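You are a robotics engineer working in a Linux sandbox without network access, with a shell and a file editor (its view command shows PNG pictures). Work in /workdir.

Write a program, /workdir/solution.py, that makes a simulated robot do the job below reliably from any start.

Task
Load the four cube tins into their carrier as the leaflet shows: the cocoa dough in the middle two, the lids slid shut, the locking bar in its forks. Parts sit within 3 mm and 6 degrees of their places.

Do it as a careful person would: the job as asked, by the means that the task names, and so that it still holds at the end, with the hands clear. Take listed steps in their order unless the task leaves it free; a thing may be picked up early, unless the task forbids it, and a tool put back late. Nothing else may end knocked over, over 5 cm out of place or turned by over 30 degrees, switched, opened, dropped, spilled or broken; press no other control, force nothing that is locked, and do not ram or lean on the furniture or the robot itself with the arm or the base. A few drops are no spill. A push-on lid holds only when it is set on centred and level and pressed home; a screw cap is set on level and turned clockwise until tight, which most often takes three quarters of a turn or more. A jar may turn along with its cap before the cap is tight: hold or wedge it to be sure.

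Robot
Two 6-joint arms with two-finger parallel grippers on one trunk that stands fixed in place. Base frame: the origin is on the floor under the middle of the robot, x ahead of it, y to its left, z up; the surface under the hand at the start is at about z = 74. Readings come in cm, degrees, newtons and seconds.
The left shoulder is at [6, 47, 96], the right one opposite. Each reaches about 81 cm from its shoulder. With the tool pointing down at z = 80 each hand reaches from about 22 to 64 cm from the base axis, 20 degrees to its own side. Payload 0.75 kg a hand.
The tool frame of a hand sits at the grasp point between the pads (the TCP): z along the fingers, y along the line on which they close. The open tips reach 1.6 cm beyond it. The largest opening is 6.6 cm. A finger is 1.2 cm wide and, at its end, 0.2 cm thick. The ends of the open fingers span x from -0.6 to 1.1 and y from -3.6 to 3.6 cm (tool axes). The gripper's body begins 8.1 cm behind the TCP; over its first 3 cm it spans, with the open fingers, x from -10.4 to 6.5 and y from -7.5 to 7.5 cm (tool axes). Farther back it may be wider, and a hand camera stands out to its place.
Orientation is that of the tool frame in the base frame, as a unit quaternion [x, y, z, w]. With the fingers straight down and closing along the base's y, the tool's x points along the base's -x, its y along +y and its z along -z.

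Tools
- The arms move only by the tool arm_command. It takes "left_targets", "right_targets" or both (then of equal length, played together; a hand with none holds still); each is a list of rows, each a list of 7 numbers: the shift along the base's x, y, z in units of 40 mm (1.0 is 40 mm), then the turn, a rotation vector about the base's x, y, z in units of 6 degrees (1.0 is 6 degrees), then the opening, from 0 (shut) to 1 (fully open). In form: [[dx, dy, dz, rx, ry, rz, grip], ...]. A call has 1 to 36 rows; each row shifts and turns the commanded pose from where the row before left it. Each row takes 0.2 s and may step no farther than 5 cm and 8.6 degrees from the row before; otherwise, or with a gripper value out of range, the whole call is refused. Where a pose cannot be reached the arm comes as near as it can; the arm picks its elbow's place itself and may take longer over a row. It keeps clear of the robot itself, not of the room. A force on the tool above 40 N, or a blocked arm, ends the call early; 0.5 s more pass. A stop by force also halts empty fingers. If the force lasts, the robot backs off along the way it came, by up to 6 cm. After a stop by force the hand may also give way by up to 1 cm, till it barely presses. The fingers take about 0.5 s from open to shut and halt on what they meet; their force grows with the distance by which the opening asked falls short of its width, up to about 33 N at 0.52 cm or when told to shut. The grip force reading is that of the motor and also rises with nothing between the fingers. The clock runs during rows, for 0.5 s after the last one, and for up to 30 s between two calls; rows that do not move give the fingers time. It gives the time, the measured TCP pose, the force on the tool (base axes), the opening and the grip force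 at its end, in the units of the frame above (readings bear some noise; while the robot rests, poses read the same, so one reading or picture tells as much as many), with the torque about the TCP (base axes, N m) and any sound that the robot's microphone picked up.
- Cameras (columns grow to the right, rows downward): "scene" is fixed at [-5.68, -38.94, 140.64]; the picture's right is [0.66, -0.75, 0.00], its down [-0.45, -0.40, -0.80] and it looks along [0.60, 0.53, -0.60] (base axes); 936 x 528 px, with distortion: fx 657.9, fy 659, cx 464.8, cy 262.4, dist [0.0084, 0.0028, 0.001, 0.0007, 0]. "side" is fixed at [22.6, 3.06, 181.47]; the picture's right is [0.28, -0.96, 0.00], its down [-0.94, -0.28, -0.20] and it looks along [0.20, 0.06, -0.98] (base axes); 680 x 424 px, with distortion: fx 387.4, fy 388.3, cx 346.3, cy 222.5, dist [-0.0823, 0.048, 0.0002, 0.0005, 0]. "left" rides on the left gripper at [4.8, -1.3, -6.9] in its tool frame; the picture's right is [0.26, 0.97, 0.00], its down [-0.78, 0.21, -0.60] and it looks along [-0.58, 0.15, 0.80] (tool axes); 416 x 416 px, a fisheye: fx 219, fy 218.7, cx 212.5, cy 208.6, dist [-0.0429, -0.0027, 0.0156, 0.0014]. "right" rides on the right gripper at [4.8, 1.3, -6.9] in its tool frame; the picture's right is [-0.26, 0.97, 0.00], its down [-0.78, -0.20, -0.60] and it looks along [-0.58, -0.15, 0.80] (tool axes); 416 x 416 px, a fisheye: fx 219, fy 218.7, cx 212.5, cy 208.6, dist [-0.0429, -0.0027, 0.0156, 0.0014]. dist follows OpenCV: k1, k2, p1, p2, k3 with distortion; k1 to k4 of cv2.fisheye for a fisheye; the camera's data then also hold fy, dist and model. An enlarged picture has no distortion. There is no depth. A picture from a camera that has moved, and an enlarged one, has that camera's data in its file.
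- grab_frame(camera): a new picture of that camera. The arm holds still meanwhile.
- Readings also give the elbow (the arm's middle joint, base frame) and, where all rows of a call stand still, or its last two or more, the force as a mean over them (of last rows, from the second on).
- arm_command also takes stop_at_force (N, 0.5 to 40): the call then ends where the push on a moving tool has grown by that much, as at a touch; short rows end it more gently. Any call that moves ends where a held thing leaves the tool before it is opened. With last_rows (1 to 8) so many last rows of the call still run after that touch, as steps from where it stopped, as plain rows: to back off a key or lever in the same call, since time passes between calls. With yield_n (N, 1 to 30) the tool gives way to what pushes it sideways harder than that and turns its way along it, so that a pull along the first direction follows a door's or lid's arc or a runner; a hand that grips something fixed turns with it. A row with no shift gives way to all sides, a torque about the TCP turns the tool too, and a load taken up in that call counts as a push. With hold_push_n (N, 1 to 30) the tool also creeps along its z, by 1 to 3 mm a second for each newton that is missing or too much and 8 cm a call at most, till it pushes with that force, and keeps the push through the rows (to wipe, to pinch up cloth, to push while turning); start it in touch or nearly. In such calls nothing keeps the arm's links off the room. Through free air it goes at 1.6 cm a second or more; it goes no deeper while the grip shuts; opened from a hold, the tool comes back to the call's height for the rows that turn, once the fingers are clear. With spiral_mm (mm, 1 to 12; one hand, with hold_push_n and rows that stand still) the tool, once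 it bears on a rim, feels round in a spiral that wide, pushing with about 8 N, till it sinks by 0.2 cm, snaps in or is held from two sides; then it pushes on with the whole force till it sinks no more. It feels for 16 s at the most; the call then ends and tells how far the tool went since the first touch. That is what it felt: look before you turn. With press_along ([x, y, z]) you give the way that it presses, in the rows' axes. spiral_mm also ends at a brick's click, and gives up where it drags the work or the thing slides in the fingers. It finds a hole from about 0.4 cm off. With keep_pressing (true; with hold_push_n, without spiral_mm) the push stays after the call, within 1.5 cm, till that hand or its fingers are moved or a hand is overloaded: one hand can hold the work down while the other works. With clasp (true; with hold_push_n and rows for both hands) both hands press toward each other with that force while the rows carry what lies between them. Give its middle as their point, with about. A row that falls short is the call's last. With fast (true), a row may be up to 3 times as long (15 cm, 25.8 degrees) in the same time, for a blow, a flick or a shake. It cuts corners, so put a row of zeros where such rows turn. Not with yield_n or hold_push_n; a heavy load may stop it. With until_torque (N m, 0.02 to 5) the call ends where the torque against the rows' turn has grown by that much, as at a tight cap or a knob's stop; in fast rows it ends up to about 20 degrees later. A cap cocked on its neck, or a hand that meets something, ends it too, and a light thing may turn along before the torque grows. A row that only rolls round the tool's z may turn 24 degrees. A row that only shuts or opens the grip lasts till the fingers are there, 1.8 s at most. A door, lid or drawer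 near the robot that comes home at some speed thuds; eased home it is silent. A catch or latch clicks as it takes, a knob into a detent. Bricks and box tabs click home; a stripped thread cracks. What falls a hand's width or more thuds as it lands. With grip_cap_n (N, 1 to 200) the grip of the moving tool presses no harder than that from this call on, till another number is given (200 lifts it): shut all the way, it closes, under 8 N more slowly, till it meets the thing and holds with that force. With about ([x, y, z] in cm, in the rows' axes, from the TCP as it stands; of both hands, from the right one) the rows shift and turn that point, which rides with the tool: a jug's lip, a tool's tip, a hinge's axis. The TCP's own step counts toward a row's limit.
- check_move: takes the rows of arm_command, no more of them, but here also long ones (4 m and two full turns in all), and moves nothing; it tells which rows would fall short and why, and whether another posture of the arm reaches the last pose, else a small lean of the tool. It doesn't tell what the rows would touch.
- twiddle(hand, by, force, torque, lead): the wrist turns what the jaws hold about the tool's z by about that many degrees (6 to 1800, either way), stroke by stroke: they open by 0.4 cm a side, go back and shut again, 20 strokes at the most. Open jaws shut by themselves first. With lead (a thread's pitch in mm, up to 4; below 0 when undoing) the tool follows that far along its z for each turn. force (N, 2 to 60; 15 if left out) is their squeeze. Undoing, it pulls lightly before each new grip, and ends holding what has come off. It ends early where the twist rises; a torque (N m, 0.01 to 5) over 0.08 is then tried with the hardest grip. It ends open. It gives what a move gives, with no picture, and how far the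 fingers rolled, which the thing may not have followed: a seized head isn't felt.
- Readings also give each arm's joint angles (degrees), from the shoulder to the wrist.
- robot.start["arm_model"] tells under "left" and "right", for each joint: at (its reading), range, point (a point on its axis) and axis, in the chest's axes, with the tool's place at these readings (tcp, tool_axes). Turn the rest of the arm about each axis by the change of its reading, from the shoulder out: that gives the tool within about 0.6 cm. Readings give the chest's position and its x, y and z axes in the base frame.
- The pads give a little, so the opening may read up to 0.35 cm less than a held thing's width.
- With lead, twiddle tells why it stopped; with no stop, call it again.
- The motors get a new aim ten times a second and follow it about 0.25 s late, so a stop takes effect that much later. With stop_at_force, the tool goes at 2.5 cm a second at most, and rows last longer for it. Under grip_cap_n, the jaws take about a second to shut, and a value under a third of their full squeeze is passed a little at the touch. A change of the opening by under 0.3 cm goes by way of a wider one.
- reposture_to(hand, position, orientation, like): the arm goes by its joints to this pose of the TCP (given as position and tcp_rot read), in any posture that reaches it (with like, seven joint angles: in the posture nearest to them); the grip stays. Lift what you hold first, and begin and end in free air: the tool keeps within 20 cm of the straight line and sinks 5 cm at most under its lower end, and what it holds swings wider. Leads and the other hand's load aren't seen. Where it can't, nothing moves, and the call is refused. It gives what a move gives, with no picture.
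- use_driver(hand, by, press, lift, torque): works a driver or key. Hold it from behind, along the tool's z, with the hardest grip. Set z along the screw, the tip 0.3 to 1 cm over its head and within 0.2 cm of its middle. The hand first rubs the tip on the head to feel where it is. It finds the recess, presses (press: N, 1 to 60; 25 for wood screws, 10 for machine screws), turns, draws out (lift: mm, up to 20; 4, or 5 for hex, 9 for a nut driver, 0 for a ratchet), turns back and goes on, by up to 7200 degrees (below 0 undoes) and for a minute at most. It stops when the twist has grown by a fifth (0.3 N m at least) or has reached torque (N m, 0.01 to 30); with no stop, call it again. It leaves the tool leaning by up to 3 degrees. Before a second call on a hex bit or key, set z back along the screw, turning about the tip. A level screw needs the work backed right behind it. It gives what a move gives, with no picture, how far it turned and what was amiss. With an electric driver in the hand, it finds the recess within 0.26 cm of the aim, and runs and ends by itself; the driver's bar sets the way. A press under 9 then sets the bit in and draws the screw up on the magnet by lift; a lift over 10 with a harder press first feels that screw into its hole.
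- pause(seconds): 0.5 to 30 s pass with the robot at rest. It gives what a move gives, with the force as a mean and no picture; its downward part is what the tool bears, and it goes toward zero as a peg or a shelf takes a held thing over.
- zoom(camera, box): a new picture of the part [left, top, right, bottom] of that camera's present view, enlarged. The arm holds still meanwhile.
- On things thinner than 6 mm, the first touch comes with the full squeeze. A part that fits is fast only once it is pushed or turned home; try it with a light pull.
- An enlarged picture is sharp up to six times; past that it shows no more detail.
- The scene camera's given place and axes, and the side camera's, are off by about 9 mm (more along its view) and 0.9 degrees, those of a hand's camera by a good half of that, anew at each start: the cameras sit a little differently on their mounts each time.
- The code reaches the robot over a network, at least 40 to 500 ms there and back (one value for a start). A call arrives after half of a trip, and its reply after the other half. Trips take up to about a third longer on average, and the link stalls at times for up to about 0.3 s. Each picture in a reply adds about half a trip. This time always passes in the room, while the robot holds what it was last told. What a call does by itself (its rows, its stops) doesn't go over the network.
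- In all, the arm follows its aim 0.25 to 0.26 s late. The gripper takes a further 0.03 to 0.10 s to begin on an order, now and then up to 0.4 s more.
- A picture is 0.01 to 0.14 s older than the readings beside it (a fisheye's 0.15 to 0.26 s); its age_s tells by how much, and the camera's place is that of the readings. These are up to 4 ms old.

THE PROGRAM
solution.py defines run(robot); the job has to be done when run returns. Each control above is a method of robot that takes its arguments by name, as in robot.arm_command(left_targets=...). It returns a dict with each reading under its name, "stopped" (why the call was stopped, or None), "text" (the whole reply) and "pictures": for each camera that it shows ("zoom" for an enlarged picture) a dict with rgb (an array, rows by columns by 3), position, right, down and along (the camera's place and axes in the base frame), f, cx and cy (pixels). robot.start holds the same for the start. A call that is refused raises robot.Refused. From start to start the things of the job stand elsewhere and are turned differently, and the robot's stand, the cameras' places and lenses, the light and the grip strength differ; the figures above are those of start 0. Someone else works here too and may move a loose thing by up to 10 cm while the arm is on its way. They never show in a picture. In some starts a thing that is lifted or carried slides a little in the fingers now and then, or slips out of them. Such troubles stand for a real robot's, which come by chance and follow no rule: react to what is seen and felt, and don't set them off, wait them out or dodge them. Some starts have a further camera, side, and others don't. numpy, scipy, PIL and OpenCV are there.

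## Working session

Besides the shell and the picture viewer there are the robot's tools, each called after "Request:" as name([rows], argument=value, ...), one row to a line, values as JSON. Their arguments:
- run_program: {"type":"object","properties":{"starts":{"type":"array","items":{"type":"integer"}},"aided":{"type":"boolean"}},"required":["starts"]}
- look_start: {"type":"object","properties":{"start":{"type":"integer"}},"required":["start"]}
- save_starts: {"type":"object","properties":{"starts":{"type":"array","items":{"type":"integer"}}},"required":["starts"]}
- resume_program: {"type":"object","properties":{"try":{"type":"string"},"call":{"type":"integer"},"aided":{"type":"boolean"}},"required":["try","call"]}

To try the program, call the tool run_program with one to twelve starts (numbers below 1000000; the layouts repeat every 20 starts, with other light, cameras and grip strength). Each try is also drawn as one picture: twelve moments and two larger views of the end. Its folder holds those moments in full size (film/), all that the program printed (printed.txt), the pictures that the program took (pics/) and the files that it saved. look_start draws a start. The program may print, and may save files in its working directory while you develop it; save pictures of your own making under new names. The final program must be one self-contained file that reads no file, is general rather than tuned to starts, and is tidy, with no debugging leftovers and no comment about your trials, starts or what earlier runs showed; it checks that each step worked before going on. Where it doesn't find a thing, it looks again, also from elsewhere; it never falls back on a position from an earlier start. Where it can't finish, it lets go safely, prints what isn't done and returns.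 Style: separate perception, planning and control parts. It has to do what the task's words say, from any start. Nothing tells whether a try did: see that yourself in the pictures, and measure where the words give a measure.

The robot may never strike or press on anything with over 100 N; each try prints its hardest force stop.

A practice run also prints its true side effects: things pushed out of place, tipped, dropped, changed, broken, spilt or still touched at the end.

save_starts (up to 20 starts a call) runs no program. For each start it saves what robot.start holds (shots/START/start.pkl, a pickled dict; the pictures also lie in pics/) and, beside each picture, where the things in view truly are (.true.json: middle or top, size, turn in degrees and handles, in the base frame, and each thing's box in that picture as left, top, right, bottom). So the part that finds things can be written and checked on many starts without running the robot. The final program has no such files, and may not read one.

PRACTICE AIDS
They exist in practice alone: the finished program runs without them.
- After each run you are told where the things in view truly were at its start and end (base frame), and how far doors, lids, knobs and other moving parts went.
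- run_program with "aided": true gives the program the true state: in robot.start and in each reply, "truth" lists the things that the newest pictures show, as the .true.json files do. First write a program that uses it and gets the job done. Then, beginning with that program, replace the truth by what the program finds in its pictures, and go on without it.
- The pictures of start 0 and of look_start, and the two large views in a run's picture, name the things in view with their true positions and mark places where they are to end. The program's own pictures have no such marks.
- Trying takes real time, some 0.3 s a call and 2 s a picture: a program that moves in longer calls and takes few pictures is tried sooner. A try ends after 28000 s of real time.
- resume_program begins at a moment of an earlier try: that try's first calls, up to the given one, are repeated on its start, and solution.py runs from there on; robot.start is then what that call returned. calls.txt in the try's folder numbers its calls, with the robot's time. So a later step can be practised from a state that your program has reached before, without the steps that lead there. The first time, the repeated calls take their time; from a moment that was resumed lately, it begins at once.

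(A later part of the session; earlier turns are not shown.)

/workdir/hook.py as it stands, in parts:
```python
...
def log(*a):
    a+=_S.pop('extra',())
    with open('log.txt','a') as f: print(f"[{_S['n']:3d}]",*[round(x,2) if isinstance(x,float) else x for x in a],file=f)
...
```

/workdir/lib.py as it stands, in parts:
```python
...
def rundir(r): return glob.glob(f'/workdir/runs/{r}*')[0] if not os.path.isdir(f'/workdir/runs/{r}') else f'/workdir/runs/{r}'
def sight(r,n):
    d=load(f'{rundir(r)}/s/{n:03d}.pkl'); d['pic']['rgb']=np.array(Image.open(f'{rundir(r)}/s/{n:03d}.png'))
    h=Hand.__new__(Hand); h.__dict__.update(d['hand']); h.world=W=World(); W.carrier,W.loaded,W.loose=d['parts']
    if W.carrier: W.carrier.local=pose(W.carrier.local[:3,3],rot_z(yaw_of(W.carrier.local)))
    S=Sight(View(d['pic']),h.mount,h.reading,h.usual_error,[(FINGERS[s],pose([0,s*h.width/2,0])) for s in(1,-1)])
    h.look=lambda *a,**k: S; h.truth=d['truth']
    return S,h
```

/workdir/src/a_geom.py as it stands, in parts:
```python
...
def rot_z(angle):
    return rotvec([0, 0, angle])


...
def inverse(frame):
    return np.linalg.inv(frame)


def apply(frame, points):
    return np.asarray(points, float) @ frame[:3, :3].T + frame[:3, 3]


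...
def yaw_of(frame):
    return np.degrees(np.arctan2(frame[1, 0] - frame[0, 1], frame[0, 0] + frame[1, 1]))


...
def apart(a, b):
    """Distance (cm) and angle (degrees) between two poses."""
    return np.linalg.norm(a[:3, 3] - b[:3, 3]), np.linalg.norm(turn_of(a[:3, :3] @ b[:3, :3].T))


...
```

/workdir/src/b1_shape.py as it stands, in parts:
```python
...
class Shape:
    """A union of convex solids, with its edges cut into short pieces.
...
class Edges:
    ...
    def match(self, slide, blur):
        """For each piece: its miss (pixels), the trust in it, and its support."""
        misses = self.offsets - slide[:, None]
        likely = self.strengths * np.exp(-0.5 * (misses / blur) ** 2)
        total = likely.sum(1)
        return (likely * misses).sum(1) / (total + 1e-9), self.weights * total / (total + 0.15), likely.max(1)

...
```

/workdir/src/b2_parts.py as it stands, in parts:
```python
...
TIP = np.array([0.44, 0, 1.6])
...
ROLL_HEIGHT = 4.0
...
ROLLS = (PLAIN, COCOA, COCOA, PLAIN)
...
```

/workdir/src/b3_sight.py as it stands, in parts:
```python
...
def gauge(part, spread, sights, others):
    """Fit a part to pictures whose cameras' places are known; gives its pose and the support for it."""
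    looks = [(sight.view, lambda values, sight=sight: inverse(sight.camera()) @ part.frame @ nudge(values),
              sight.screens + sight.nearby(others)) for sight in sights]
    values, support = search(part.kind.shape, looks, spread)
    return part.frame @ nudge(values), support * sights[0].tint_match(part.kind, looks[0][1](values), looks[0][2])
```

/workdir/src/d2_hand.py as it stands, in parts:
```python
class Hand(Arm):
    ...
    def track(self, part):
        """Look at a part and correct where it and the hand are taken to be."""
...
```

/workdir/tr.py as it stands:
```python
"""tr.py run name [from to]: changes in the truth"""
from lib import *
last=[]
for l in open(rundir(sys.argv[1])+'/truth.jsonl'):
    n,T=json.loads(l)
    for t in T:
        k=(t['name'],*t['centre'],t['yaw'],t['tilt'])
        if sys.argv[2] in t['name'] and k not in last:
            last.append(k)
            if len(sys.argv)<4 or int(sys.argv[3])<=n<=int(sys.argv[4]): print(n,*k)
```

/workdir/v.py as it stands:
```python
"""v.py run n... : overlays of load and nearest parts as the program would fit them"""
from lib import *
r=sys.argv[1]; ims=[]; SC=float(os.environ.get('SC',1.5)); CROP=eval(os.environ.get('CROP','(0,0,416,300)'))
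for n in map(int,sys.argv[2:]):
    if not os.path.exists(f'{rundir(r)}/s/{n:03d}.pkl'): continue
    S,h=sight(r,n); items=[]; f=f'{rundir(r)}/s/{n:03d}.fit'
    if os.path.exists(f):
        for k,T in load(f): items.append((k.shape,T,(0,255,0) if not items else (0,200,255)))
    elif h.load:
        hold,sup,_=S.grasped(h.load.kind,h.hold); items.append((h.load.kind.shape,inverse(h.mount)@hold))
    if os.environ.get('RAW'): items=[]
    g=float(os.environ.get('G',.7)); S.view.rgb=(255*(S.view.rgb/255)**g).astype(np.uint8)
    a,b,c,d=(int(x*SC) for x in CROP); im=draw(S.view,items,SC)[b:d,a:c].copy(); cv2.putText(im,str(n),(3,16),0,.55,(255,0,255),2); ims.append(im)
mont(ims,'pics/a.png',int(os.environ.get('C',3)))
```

```bash
cd /workdir; cat > sm <<'E'
#!/bin/bash
for d in /workdir/runs/$1*; do /workdir/lg $(basename $d)/ | grep -v 'tip \[.*\]$\|grip\|== load\|== close\|== fetch\|missing \[\]' | grep -v "${2:-zzzz}" | cut -c1-170; done
E
chmod +x sm; sed -i 's#^a=sys.argv\[1:\]; d=.*#a=sys.argv[1:]; import os; d="/workdir/runs/"+a[0].rstrip("/"); d=d if os.path.isdir(d) else sorted(glob.glob(d+"*"))[-1]#' lg; ./sm 028 'CONFIRM tin'
```

```text
028_start2
[16] BAR 15 30 [51.00 22.00] -5.0
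[30] HOLD bar dtip [-.05 .08 .39] turn [.02 -7.00 1.54] .59
[55] l carrier x4 .67 load [.57 -11.33 .53 -.44 -.43 -.03] .67 true [.54 -11.33 .60] 1
[76] l carrier x3 .65 load [.53 -3.77 .51 -.27 -.27 -.38] .69 true [.49 -3.77 .50] 0
[97] l carrier x4 .66 load [.54 3.86 .50 .05 -.18 -.59] .70 true [.52 3.80 .60] 0
[116] l carrier x3 .69 load [.58 11.41 .58 .31 -.48 -.36] .72 true [.69 11.37 .70] 1
[147] l tin x7 .61 load [-.02 -.01 2.00 -.02 -.20 .27] .67 true [.00 .00 2.10] 1
[150] CONFIRM plain roll [.19 .05 .01 .00 .01 -.00] .7 true [.20 .03 -.40] 0
[168] l tin x4 .67 load [.07 .06 2.22 -.11 -.66 -.01] .61 true [-.01 .10 2.40] 1
[171] CONFIRM cocoa roll [.02 .09 -.00 -.00 -.00 .00] .66 true [-.01 .10 -.40] 0
[195] l tin x5 .67 load [-.09 .05 1.94 .29 .20 .25] .57 true [-.01 .10 2.10] 1
[198] CONFIRM cocoa roll [-.36 .19 -.00 -.00 -.00 -.00] .64 true [-.34 .25 -.40] 0
[224] CONFIRM cocoa roll [-.63 .28 -.00 -.00 -.00 .00] .44 true [.41 -.04 -.40] 0
[241] CONFIRM cocoa roll [-.80 .89 -.00 -.01 -.00 -.00] .28 true [.62 -.11 -.40] 0
[278] CONFIRM cocoa roll [-.61 .78 .00 -.00 -.00 .00] .28 true [.72 -.70 -.40] 0
[344] l tin x7 .71 load [-.07 -.08 1.81 -.47 -.31 -.20] .70 true [.01 -.10 1.80] 1
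[348] CONFIRM plain roll [-.08 -.13 .00 .00 -.00 .00] .67 true [-.08 -.11 -.40] 0
[378] l tin x9 .66 load [.06 -.07 4.81 -.88 -.05 -.11] .66 true [-.08 -.11 4.85] 1
[381] CONFIRM lid [.00 -.05 .02 -.30 -.21 -.13] .69 true [-.08 -.11 3.40] 0
[432] l tin x8 .61 load [.06 .01 4.74 -.08 .04 .32] .63 true [-.08 -.11 4.75] 0
[435] CONFIRM lid [-.01 -.02 -.02 -.60 .32 .15] .74 true [-.08 -.11 3.40] 0
[486] l tin x9 .64 load [.12 -.03 4.70 -.14 .37 .28] .64 true [-.08 -.11 4.75] 0
[489] CONFIRM lid [.03 -.02 -.07 -.68 .56 -.23] .74 true [-.18 -.13 3.40] 0
[534] l tin x7 .63 load [.14 -.00 4.71 .23 .05 -.09] .58 true [-.10 -.01 4.85] 1
[537] CONFIRM lid [.07 -.04 -.10 -.87 .22 -.51] .7 true [-.09 -.11 3.40] 0
[537] == lock t 868.5 real 878
[552] HOLD bar dtip [.07 .07 -.18] turn [3.04 -5.65 .64] .66
[571] l carrier x7 .78 load [-3.00 1.23 6.95 2.30 1.54 -.07] .65 true [-2.91 1.17 6.95] 2
[575] CONFIRM bar [-.11 .01 .01 .18 -.79 -1.36] .6
[582] == end 941.0 1013
028_start3
[16] BAR 30 18 [51.00 22.00] .0
[55] l carrier x4 .67 load [.50 -11.32 .95 -.32 .32 .56] .68 true [.63 -11.28 1.00] 1
[80] l carrier x5 .72 load [.51 -3.82 .59 -.41 -.34 -.15] .71 true [.45 -3.78 .60] 0
[101] l carrier x3 .75 load [.50 3.80 .38 .07 -.21 -.34] .73 true [.47 3.82 .40] 1
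[118] HOLD tin dtip [-.02 -.02 .45] turn [-.15 -2.11 .09] .78
[122] l carrier x3 .76 load [.54 11.39 .48 .19 -.37 -.36] .75 true [.48 11.42 .50] 1
[147] l tin x5 .66 load [.12 .05 1.93 -.29 .70 -.03] .68 true [.10 .01 2.10] 1
[150] CONFIRM plain roll [-.12 .20 .00 .00 .00 -.00] .75 true [-.11 .19 -.40] 0
[173] CONFIRM plain roll [.07 .04 .00 .00 .00 .00] .7 true [-.10 .10 -.40] 0
[195] l tin x5 .66 load [.09 -.10 1.84 .17 -.00 .08] .59 true [.10 -.09 1.90] 1
[198] CONFIRM cocoa roll [.02 -.01 .00 -.00 .00 -.00] .67 true [.10 -.09 -.40] 0
[218] l tin x4 .72 load [.02 .10 2.16 .07 -.17 -.14] .63 true [-.00 .10 2.30] 1
[221] CONFIRM cocoa roll [.05 .43 -.00 -.00 .00 .00] .62 true [-.02 .50 -.40] 0
[244] CONFIRM cocoa roll [.11 .21 -.00 .00 .00 .00] .64 true [.09 .30 -.40] 0
[279] CONFIRM cocoa roll [.02 -.10 -.00 .00 -.00 .00] .68 true [.00 -.10 -.40] 0
[299] l tin x4 .70 load [-.05 .03 1.76 -.23 -.45 -.65] .76 true [-.00 .00 1.70] 1
[302] CONFIRM plain roll [-.01 .05 -.00 .00 -.00 -.00] .75 true [.00 .00 -.40] 0
[305] SETBACK the lid is not where it was
[373] l tin x7 .69 load [.05 -.05 4.85 -.77 1.56 -.19] .73 true [-.10 -.10 4.85] 1
[376] CONFIRM lid [.07 -.00 -.06 -.05 .26 -.46] .69 true [-.10 -.00 3.40] 0
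[421] l tin x7 .66 load [.06 -.08 4.87 -.37 -.86 .15] .68 true [-.10 -.10 4.75] 0
[424] CONFIRM lid [.03 -.02 -.03 -.28 .19 -.13] .76 true [-.10 -.10 3.40] 0
[439] HOLD lid dtip [.00 .06 .61] turn [-.56 -2.59 .06] .71
[475] l tin x7 .69 load [.05 -.03 4.74 -.37 1.13 -.18] .58 true [-.10 -.00 4.75] 1
[478] CONFIRM lid [.06 .05 -.04 .07 .26 -.04] .7 true [-.10 .10 3.40] 0
[525] l tin x7 .67 load [.05 -.19 4.94 .12 -1.35 -.47] .59 true [-.10 -.00 4.85] 1
[528] CONFIRM lid [.06 -.02 -.09 .05 .02 -.08] .66 true [-.10 -.00 3.40] 0
[528] == lock t 871.4 real 873
[543] HOLD bar dtip [.00 .03 -.12] turn [2.58 -1.86 -.30] .73
[556] l carrier x5 .64 load [-2.93 .42 6.88 5.65 -.42 -.77] .70 true [-3.02 .25 6.85] 6
[558] HOLD bar dtip [.23 -.14 .87] turn [-.35 7.59 .51] .71
[559] l carrier x1 .64 load [-2.98 .17 5.39 12.06 .49 -.39] .53 true [-3.00 -.15 6.55] 7
[561] HOLD bar dtip [.17 .01 .20] turn [.13 -3.39 .03] .69
[562] l carrier x1 .59 load [-3.23 -.07 5.40 -3.98 -2.92 -.50] .48 true [-3.00 -.17 6.55] 8
[566] CONFIRM bar [.47 .00 1.12 1.54 1.59 -1.13] .6
[572] == end 940.7 987
028_start4
[16] BAR 30 18 [56.00 52.00] .0
[50] STOPPED stopped in row 11 (left hand): the held thing left the tool; the commanded pose is now the measured one
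[50] SOUND thud
[50] SETBACK the left arm was stopped: stopped in row 11 (left hand): the held thing left the tool; the commanded pose is now the measured one
[56] HOLD tin dtip [-.22 -.05 .01] turn [.13 .31 .32] .15
[56] EXC [('withdraw', 1482), ('set_down', 1327), ('g', 1557), ('look', 1204)] Setback('the tin slipped out of the fingers')
```

```bash
cd /workdir && ./lg 028_start2 548 576 1 | cut -c1-170; ./lg 028_start3 540 567 1 | cut -c1-170; python3 tr.py 028_start2 bar 550 580;  SC=1.25 C=3 CROP="(0,0,416,340)" python3 v.py 028_start2 560 561 564 565 574 575
```

```text
028_start2
[552] HOLD bar dtip [.07 .07 -.18] turn [3.04 -5.65 .64] .66
[553] l carrier {57.9 16.8 -8.9 sh .21 de [-.52 .63 .01] } .75 load [-3.56 .21 11.16 -1.17 2.44 .29] .58 true [-3.73 2.45 11.75] 3
[556] l carrier {57.9 16.8 -8.8 sh .21 de [-.47 .80 .44] } .74 load [-3.66 .12 9.29 1.45 1.39 .00] .55 true [-3.96 2.73 10.25] 6
[559] l carrier {58.1 16.8 -8.8 sh .30 de [-.52 .72 -.68] } .70 load [-3.94 1.98 7.22 1.34 -.68 .06] .55 true [-4.14 3.21 8.35] 8
[562] l carrier {58.1 16.8 -8.9 sh .29 de [-.46 .92 -.30] } .73 load [-3.08 .01 8.61 5.76 -2.75 .02] .55 true [-3.16 1.43 8.95] 8
[565] l carrier {58.1 16.7 -8.9 sh .23 de [-.52 .67 -.52] } .72 load [-3.17 1.28 6.89 3.29 -1.68 .25] .67 true [-3.11 1.74 6.85] 4
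[568] l carrier {58.0 16.7 -8.3 sh .15 de [-.53 .79 .43] } .72 load [-2.85 1.19 6.45 1.77 .72 -.43] .63 true [-2.90 1.20 6.45] 2
[571] l carrier {58.1 16.7 -8.7 sh .16 de [-.54 .86 -.26] } .78 load [-3.00 1.23 6.95 2.30 1.54 -.07] .65 true [-2.91 1.17 6.95] 2
[572] l grip 1.46 -> 1.42
[574] l bar {55.0 17.1 -9.0 sh .56 de [-.44 .73 -.55] } .61 tip [.29 -2.62 7.92]
[575] CONFIRM bar [-.11 .01 .01 .18 -.79 -1.36] .6
[576] r grip 3.0 -> 2.98
028_start3
[543] HOLD bar dtip [.00 .03 -.12] turn [2.58 -1.86 -.30] .73
[544] l carrier {60.3 18.0 -3.0 sh .33 de [-.41 -.81 -.54] } .68 load [-3.39 -.09 11.02 .92 1.51 1.51] .70 true [-3.50 -.18 11.35] 2
[547] l carrier {60.2 18.0 -2.8 sh .21 de [-.28 -.50 -.00] } .69 load [-3.81 .53 9.51 4.35 .62 .26] .63 true [-4.12 .40 9.65] 4
[550] l carrier {60.3 18.0 -3.0 sh .20 de [-.36 -.20 -.65] } .61 load [-3.93 .45 7.69 1.63 -1.11 .18] .62 true [-4.13 .38 7.85] 3
[553] l carrier {60.3 18.0 -2.9 sh .27 de [-.42 -.27 -.20] } .65 load [-2.94 .49 7.69 1.32 -1.24 -.65] .61 true [-3.12 .34 7.75] 3
[556] l carrier {60.4 18.0 -2.9 sh .26 de [-.42 -.52 -.63] } .64 load [-2.93 .42 6.88 5.65 -.42 -.77] .70 true [-3.02 .25 6.85] 6
[558] HOLD bar dtip [.23 -.14 .87] turn [-.35 7.59 .51] .71
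[559] l carrier {60.2 18.0 -2.8 sh .16 de [-.47 -.47 .54] } .64 load [-2.98 .17 5.39 12.06 .49 -.39] .53 true [-3.00 -.15 6.55] 7
[561] HOLD bar dtip [.17 .01 .20] turn [.13 -3.39 .03] .69
[562] l carrier {60.4 18.4 -3.2 sh .15 de [-.90 -.60 -.56] } .59 load [-3.23 -.07 5.40 -3.98 -2.92 -.50] .48 true [-3.00 -.17 6.55] 8
[563] l grip 1.43 -> 1.4
[565] l bar {57.1 18.1 -3.0 sh .41 de [-.64 -1.57 -.60] } .57 tip [.87 -.03 6.73]
[566] CONFIRM bar [.47 .00 1.12 1.54 1.59 -1.13] .6
552 locking bar 54.8 19.9 86.6 -97.0 3
555 locking bar 54.6 20.2 85.2 -97.0 6
556 locking bar 54.6 20.2 85.1 -97.0 6
558 locking bar 54.5 20.7 83.2 -97.0 8
561 locking bar 55.2 18.8 83.8 -98.0 8
564 locking bar 55.3 19.1 81.7 -98.0 4
567 locking bar 55.4 18.4 81.3 -98.0 2
570 locking bar 55.4 18.4 81.7 -98.0 2
571 locking bar 55.4 18.4 81.8 -98.0 2
574 locking bar 55.2 18.6 78.3 -99.0 11
```

View /workdir/pics/a.png

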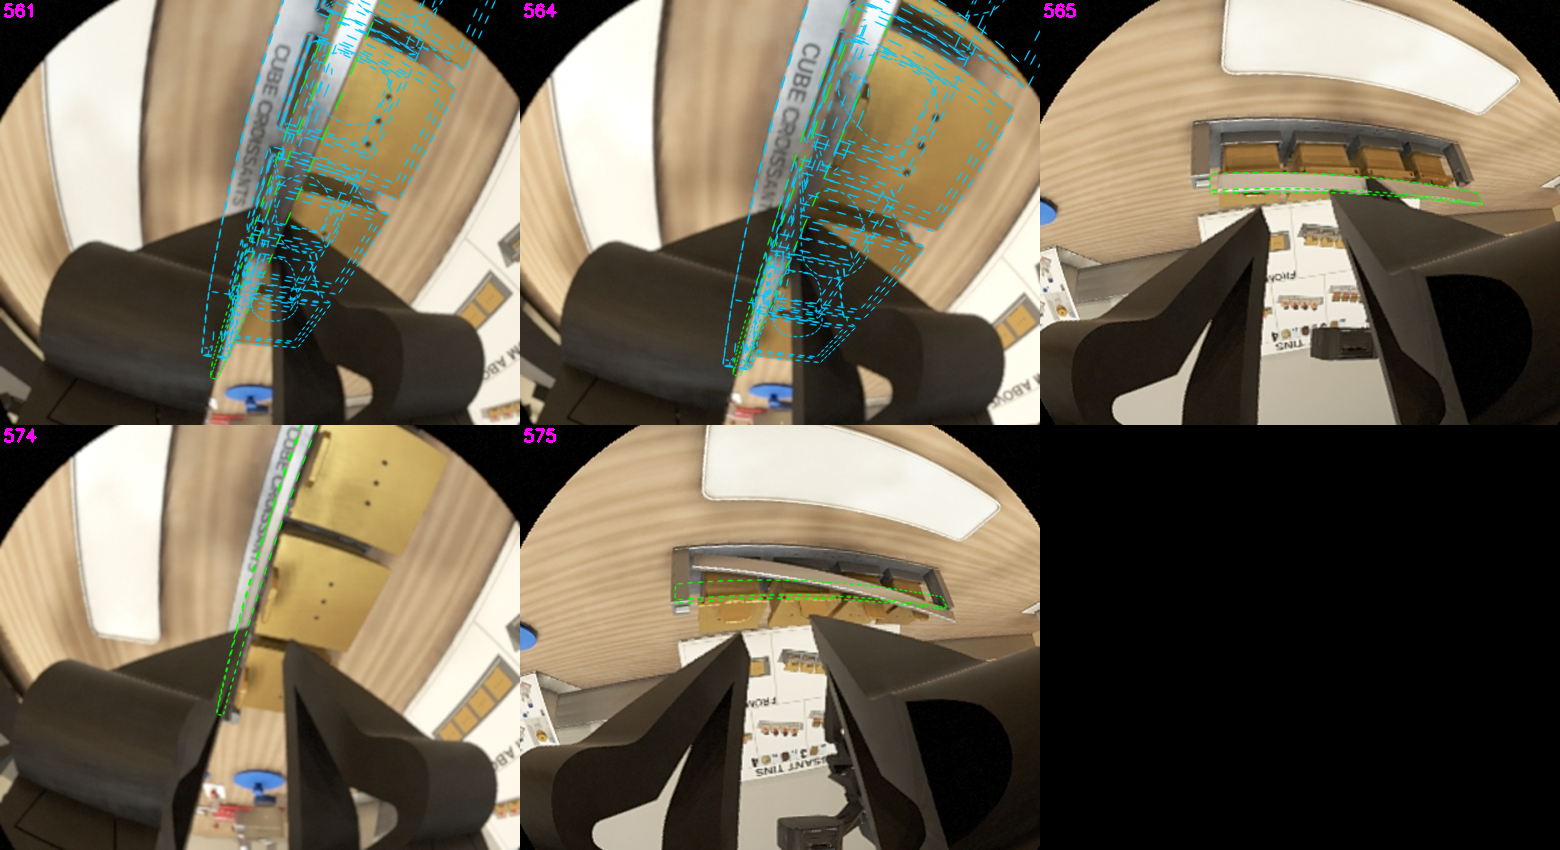

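```bash
cd /workdir && RAW=1 SC=2 C=2 CROP="(20,0,416,380)" python3 v.py 028_start3 552 553
```

```text
(no output)
```

View /workdir/pics/a.png

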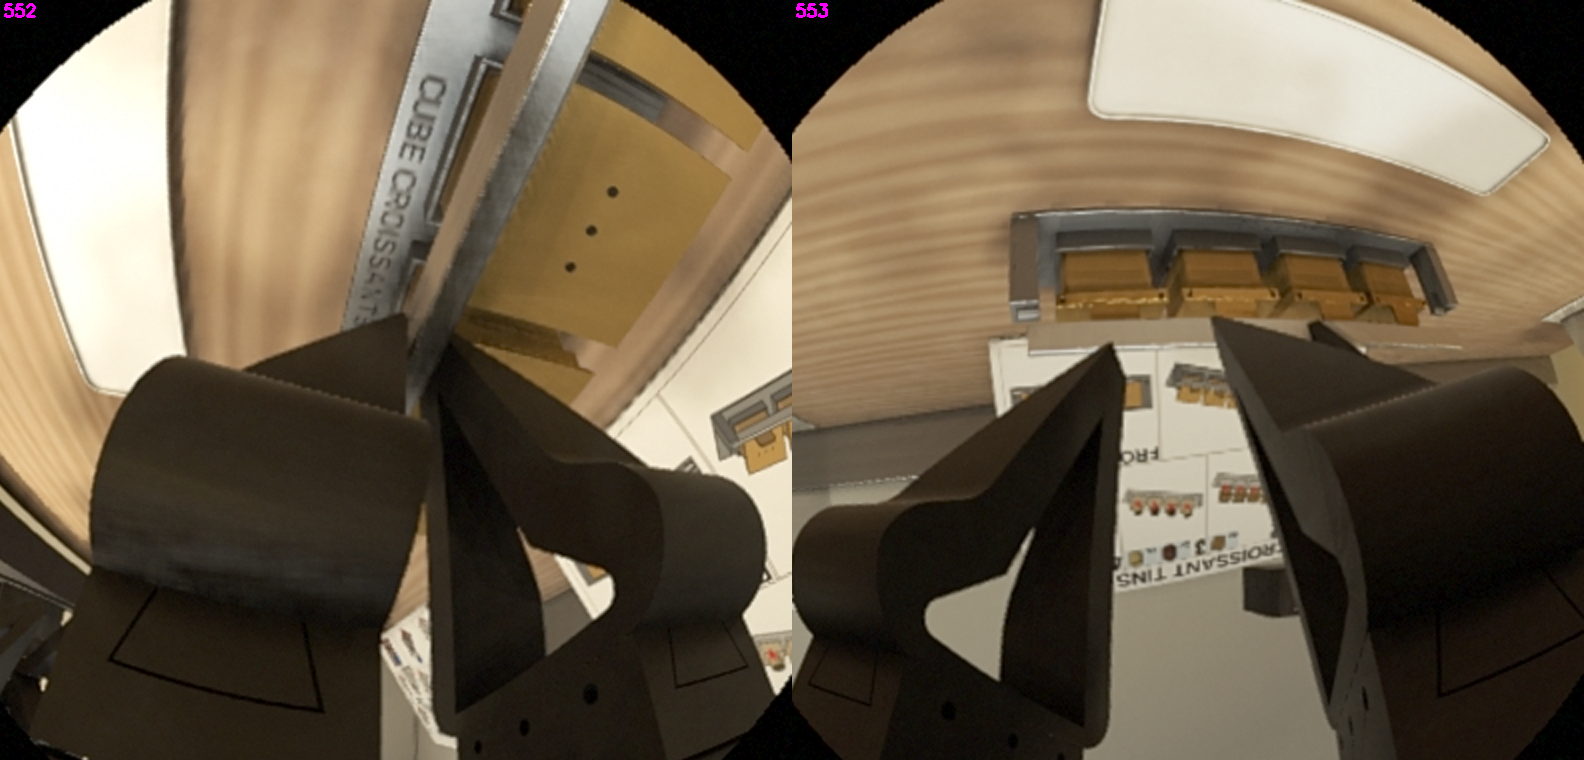

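```bash
cd /workdir && ./lg 028_start2 16 38 1 | cut -c1-130; ./lg 028_start2 537 551 1 | cut -c1-130; python3 tr.py 028_start2 bar 0 551;  ./lg 028_start3 16 38 1 | cut -c1-130; python3 tr.py 028_start3 bar 0 541; ./lg 028_start2 198 224 | cut -c1-100; python3 tr.py 028_start2 cocoa 197 224
```

```text
028_start2
[16] survey missing []
[16] == fetch_bar t 34.5 real 51
[16] BAR 15 30 [51.00 22.00] -5.0
[17] l grip 2.6 -> 2.6
[19] l bar {71.1 22.5 -5.4 sh .68 de [-.24 .69 .18] } .73 tip [-.27 .43 3.63]
[21] l bar {71.2 22.3 -5.3 sh .63 de [-.18 .53 .14] } .72 tip [-.03 .16 3.60]
[23] l bar {71.1 22.1 -5.2 sh .62 de [-.19 .49 .10] } .70 tip [.12 .18 3.18]
[25] l bar {71.2 22.0 -5.2 sh .65 de [-.15 .39 .18] } .73 tip [-.07 .21 3.07]
[27] l bar {71.2 21.9 -5.1 sh .71 de [-.21 .59 .08] } .67 tip [.12 .26 1.24]
[28] l grip .0 -> .56
[30] HOLD bar dtip [-.05 .08 .39] turn [.02 -7.00 1.54] .59
[35] l grip 2.55 -> 2.54
[37] l bar {50.8 21.8 -3.2 sh .75 de [.24 .42 1.49] } .80 tip [.12 .73 5.76]
[37] == load_tin 0 t 92.7 real 89
[38] l grip 6.6 -> 6.59
028_start2
[537] l lid {60.2 28.1 -8.0 sh .63 de [-.41 -.44 .40] } .64 tip [-2.39 .25 4.81]
[537] CONFIRM lid [.07 -.04 -.10 -.87 .22 -.51] .7 true [-.09 -.11 3.40] 0
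[537] == lock t 868.5 real 878
[538] l grip 2.6 -> 2.61
[540] l bar {51.0 21.6 -2.9 sh .74 de [.11 .00 .64] } .64 tip [-.65 .27 6.15]
[542] l bar {51.0 21.4 -2.9 sh .72 de [.12 .33 .85] } .58 tip [.02 .35 3.03]
[544] l bar {51.0 21.2 -2.9 sh .72 de [.04 .15 .24] } .55 tip [-.04 .17 2.85]
[546] l bar {51.1 21.0 -3.1 sh .72 de [.14 .77 .54] } .62 tip [-.06 .26 .94]
[547] l grip .0 -> .56
2 locking bar 71.0 22.9 74.8 -95.0 0
30 locking bar 71.5 22.8 76.0 -95.0 32
32 locking bar 51.1 23.5 79.1 -93.0 7
37 locking bar 51.0 23.4 74.8 -93.0 0
549 locking bar 51.2 23.3 76.6 -93.0 1
028_start3
[16] survey missing []
[16] == fetch_bar t 34.2 real 57
[16] BAR 30 18 [51.00 22.00] .0
[17] l grip 2.6 -> 2.6
[19] l bar {68.5 19.8 2.2 sh .71 de [-.33 -.00 -.26] } .69 tip [-.90 .24 3.46]
[21] l bar {68.6 19.7 1.9 sh .56 de [-.16 .42 .01] } .63 tip [-.04 .12 3.50]
[23] l bar {68.7 19.7 1.8 sh .69 de [-.20 .33 -.16] } .65 tip [-.12 -.07 2.82]
[25] l bar {68.7 19.7 1.9 sh .71 de [-.36 .03 -.34] } .70 tip [.14 -.09 1.12]
[26] l grip .0 -> .5
[33] l grip 2.5 -> 2.5
[35] l bar {51.2 22.2 -.1 sh .51 de [-.05 -.35 -.69] } .74 tip [.24 -.40 5.56]
[35] == load_tin 0 t 89.2 real 93
[36] l grip 6.6 -> 6.62
[38] l tin {62.4 54.4 -.0 sh 1.00 de [-.24 .81 .79] } .73 tip [-.30 -.34 8.52]
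2 locking bar 68.3 19.8 74.8 -87.0 0
28 locking bar 68.5 19.9 76.1 -87.0 20
30 locking bar 50.7 22.1 78.7 -90.0 4
35 locking bar 50.9 22.1 74.8 -89.0 0
540 locking bar 50.7 22.1 76.5 -89.0 0
028_start2
[198] l cocoa roll .73 tip [1.02 -.36 10.69]
[198] CONFIRM cocoa roll [-.36 .19 -.00 -.00 -.00 -.00] .64 true [-.34 .25 -.40] 0
[199] l grip .0 -> .0
[201] l cocoa roll .72 tip [-.34 -.13 7.59]
[203] l cocoa roll .69 tip [-.13 -.01 5.84]
[205] l cocoa roll .61 tip [.21 .01 4.10]
[222] l cocoa roll .65 tip [.57 -.14 4.09]
[224] l cocoa roll .69 tip [1.84 -.74 10.12]
[224] CONFIRM cocoa roll [-.63 .28 -.00 -.00 -.00 .00] .44 true [.41 -.04 -.40] 0
198 frozen cocoa dough roll 58.3 21.1 76.7 11.0 0
205 frozen cocoa dough roll 58.7 20.9 76.7 11.0 0
222 frozen cocoa dough roll 59.1 20.7 76.7 11.0 1
224 frozen cocoa dough roll 59.1 20.7 76.7 11.0 0
```

```bash
cd /workdir && cat > t31.py <<'E'
from lib import *
import re
def rollshape(profile,top):
    around = np.radians(np.arange(0, 360, 18))
    s=Shape([np.array([[r * np.cos(a), r * np.sin(a), z] for a in around for r, z in profile])],.6,rounded=True)
    if top: s.smooth&=np.abs(s.middles[:,2]-top)>.01
    return s
P=(1.68, 0), (1.83, 0.7), (1.83, 3.1), (1.77, 3.7), (1.57, ROLL_HEIGHT)
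V=[rollshape(P,0),rollshape(P,3.7),rollshape(P,4.0)]; E=[]
for r in ('028_start2','028_start3'):
  for l in open(rundir(r)+'/log.txt'):
    m=re.match(r'\[ *(\d+)\] l track (\w+) roll',l)
    if not m: continue
    n=int(m[1]); S,h=sight(r,n); W=h.world; roll=W.loaded[-1]
    if roll.kind not in ROLLS or apart(roll.frame,h.tool)[0]>14 or np.linalg.norm((roll.frame-h.tool)[:2,3])>5: continue
    roll.local=roll.seat; h.track(roll); T=h.truth; f=roll.frame
    z=apply(inverse(f)@h.tool,TIP)[2]
    if 4.6<z<9: continue
    a=min((x for x in T if x['name']=='cube tin'),key=lambda x:np.hypot(*(x['centre'][:2]-f[:2,3])))
    b=min((x for x in T if 'roll' in x['name']),key=lambda x:np.hypot(*(x['centre'][:2]-f[:2,3])))
    tr=(rot_z(-yaw_of(f))@(np.array(b['centre'])-a['centre']))[:2]; out=[]
    for s in V:
        roll.kind.shape=s; g,sup=gauge(roll,[.45,.45,.03,.1,.1,.01],[S],W.around(roll)); out+=[*((inverse(f)@g)[:2,3]-tr),sup]
    print(n,m[2],'%.1f'%z,tr,np.array(out)); E.append(out)
print(np.mean(E,0),np.std(E,0))
E
python3 t31.py | sed 's/0\././g; s/  */ /g'
```

```text
150 plain 1.9 [ .20 .03] [-.00 .02 .70 -.03 .02 .69 .01 .01 .65]
171 cocoa 11.0 [-.01 .10] [ .03 -.02 .66 .01 -.00 .66 .04 -.02 .64]
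198 cocoa 1.7 [-.34 .25] [-.03 -.06 .64 -.03 -.05 .64 -.00 -.00 .56]
205 cocoa 4.1 [-.01 .10] [ .05 .06 .59 .02 .07 .57 .06 .06 .49]
222 cocoa 4.1 [ .41 -.04] [ .03 .04 .71 -.01 .06 .63 .03 .04 .60]
224 cocoa 1.1 [ .41 -.04] [ .04 .03 .61 .03 .03 .61 .05 .06 .54]
233 cocoa 3.9 [ .41 -.04] [-.12 .05 .69 -.10 .05 .62 -.10 .05 .60]
239 cocoa 4.0 [ .72 -.10] [ .05 -.01 .76 .05 -.01 .70 .04 -.00 .63]
241 cocoa 1.0 [ .62 -.11] [ .23 -.03 .56 .22 -.01 .53 .23 -.02 .52]
250 cocoa 4.0 [ .72 -.10] [-.37 -.04 .67 -.37 -.04 .66 -.37 -.04 .67]
276 cocoa 4.0 [ .60 -.61] [ .07 -.10 .72 -.05 -.05 .52 .06 -.10 .73]
278 cocoa 9.9 [ .72 -.70] [-1.17 1.24 .31 -1.07 .29 .43 -.88 .92 .38]
287 cocoa 4.0 [ .72 -.70] [ .05 -.11 .62 -1.35 .77 .43 -.52 .55 .48]
313 cocoa 4.0 [ .72 -.70] [-.01 -.11 .68 .00 -.11 .68 -.01 -.11 .63]
348 plain 1.6 [-.08 -.11] [ .00 -.02 .67 -.01 -.01 .70 -.01 -.08 .56]
150 plain 11.0 [-.11 .19] [-.01 .01 .75 -.01 .00 .75 -.00 .01 .70]
157 plain 4.3 [-.11 .19] [-.07 .03 .62 -.09 .04 .59 -.00 -.02 .56]
171 plain 4.2 [-.10 .10] [ .08 -.01 .66 -.03 .07 .57 .18 -.10 .59]
173 plain 1.7 [-.10 .10] [ .18 -.05 .70 .19 -.06 .74 .19 -.06 .69]
198 cocoa 1.5 [ .10 -.09] [-.09 .08 .67 -.08 .07 .70 -.08 .07 .65]
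221 cocoa 1.8 [-.02 .50] [ .08 -.04 .65 .07 -.06 .65 .10 -.02 .62]
230 cocoa 4.1 [ .08 .40] [-.11 .09 .59 -.08 .07 .56 -.15 .11 .48]
242 cocoa 4.1 [ .09 .30] [-.02 -.00 .63 -.04 .01 .62 .00 -.01 .54]
244 cocoa 1.2 [ .09 .30] [ .02 -.11 .63 .02 -.12 .63 .05 -.01 .60]
251 cocoa 4.1 [ .09 .30] [ .01 -.02 .65 -.00 -.01 .64 .04 -.03 .53]
277 cocoa 4.1 [ .00 -.10] [-.08 .07 .64 -.07 .08 .58 -.02 .05 .53]
279 cocoa 1.0 [ .00 -.10] [ .01 -.01 .67 .02 -.00 .67 .03 .11 .55]
302 plain 1.3 [ .00 .00] [-.01 .05 .75 -.01 .06 .78 -.01 .02 .61]
[-.04 .04 .65 -.10 .04 .63 -.04 .05 .58] [ .24 .24 .08 .32 .16 .08 .22 .20 .08]
```

```bash
cd /workdir && ./lg 028_start4 42 56 1 | cut -c1-130; python3 tr.py 028_start4 'cube' 40 60; ls runs/028_start4/film; python3 -c "
from PIL import Image; import glob
print([Image.open(f).size for f in sorted(glob.glob('runs/028_start4/film/*'))][-3:], Image.open('runs/028_start4/film.png').size)"
```

```text
028_start4
[42] l tin {40.2 51.7 -31.9 sh 1.00 de [.10 -.61 .12] } .64 tip [-.23 .22 6.57]
[44] l tin {40.2 51.6 -31.8 sh 1.00 de [.12 -.73 -.01] } .66 tip [-.30 -.08 6.38]
[46] l tin {40.2 51.6 -31.8 sh 1.00 de [.03 -1.06 -.63] } .67 tip [-.40 .06 4.44]
[47] l grip .0 -> 5.81
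[50] STOPPED stopped in row 11 (left hand): the held thing left the tool; the commanded pose is now the measured one
[50] SOUND thud
[50] SETBACK the left arm was stopped: stopped in row 11 (left hand): the held thing left the tool; the commanded pose is now the 
[51] r grip 7.41 -> 6.61
[54] r grip 6.6 -> 6.61
[56] HOLD tin dtip [-.22 -.05 .01] turn [.13 .31 .32] .15
[56] EXC [('withdraw', 1482), ('set_down', 1327), ('g', 1557), ('look', 1204)] Setback('the tin slipped out of the fingers')
49 cube tin 40.7 51.0 79.0 -124.0 1
56 cube tin 20.9 43.2 76.7 -3.0 180
00_0s.png
01_8s.png
02_24s.png
03_32s.png
04_65s.png
05_71s.png
06_84s.png
07_90s.png
08_104s.png
09_110s.png
10_124s.png
11_124s.png
[(640, 400), (640, 400), (640, 400)] (1280, 1000)
```

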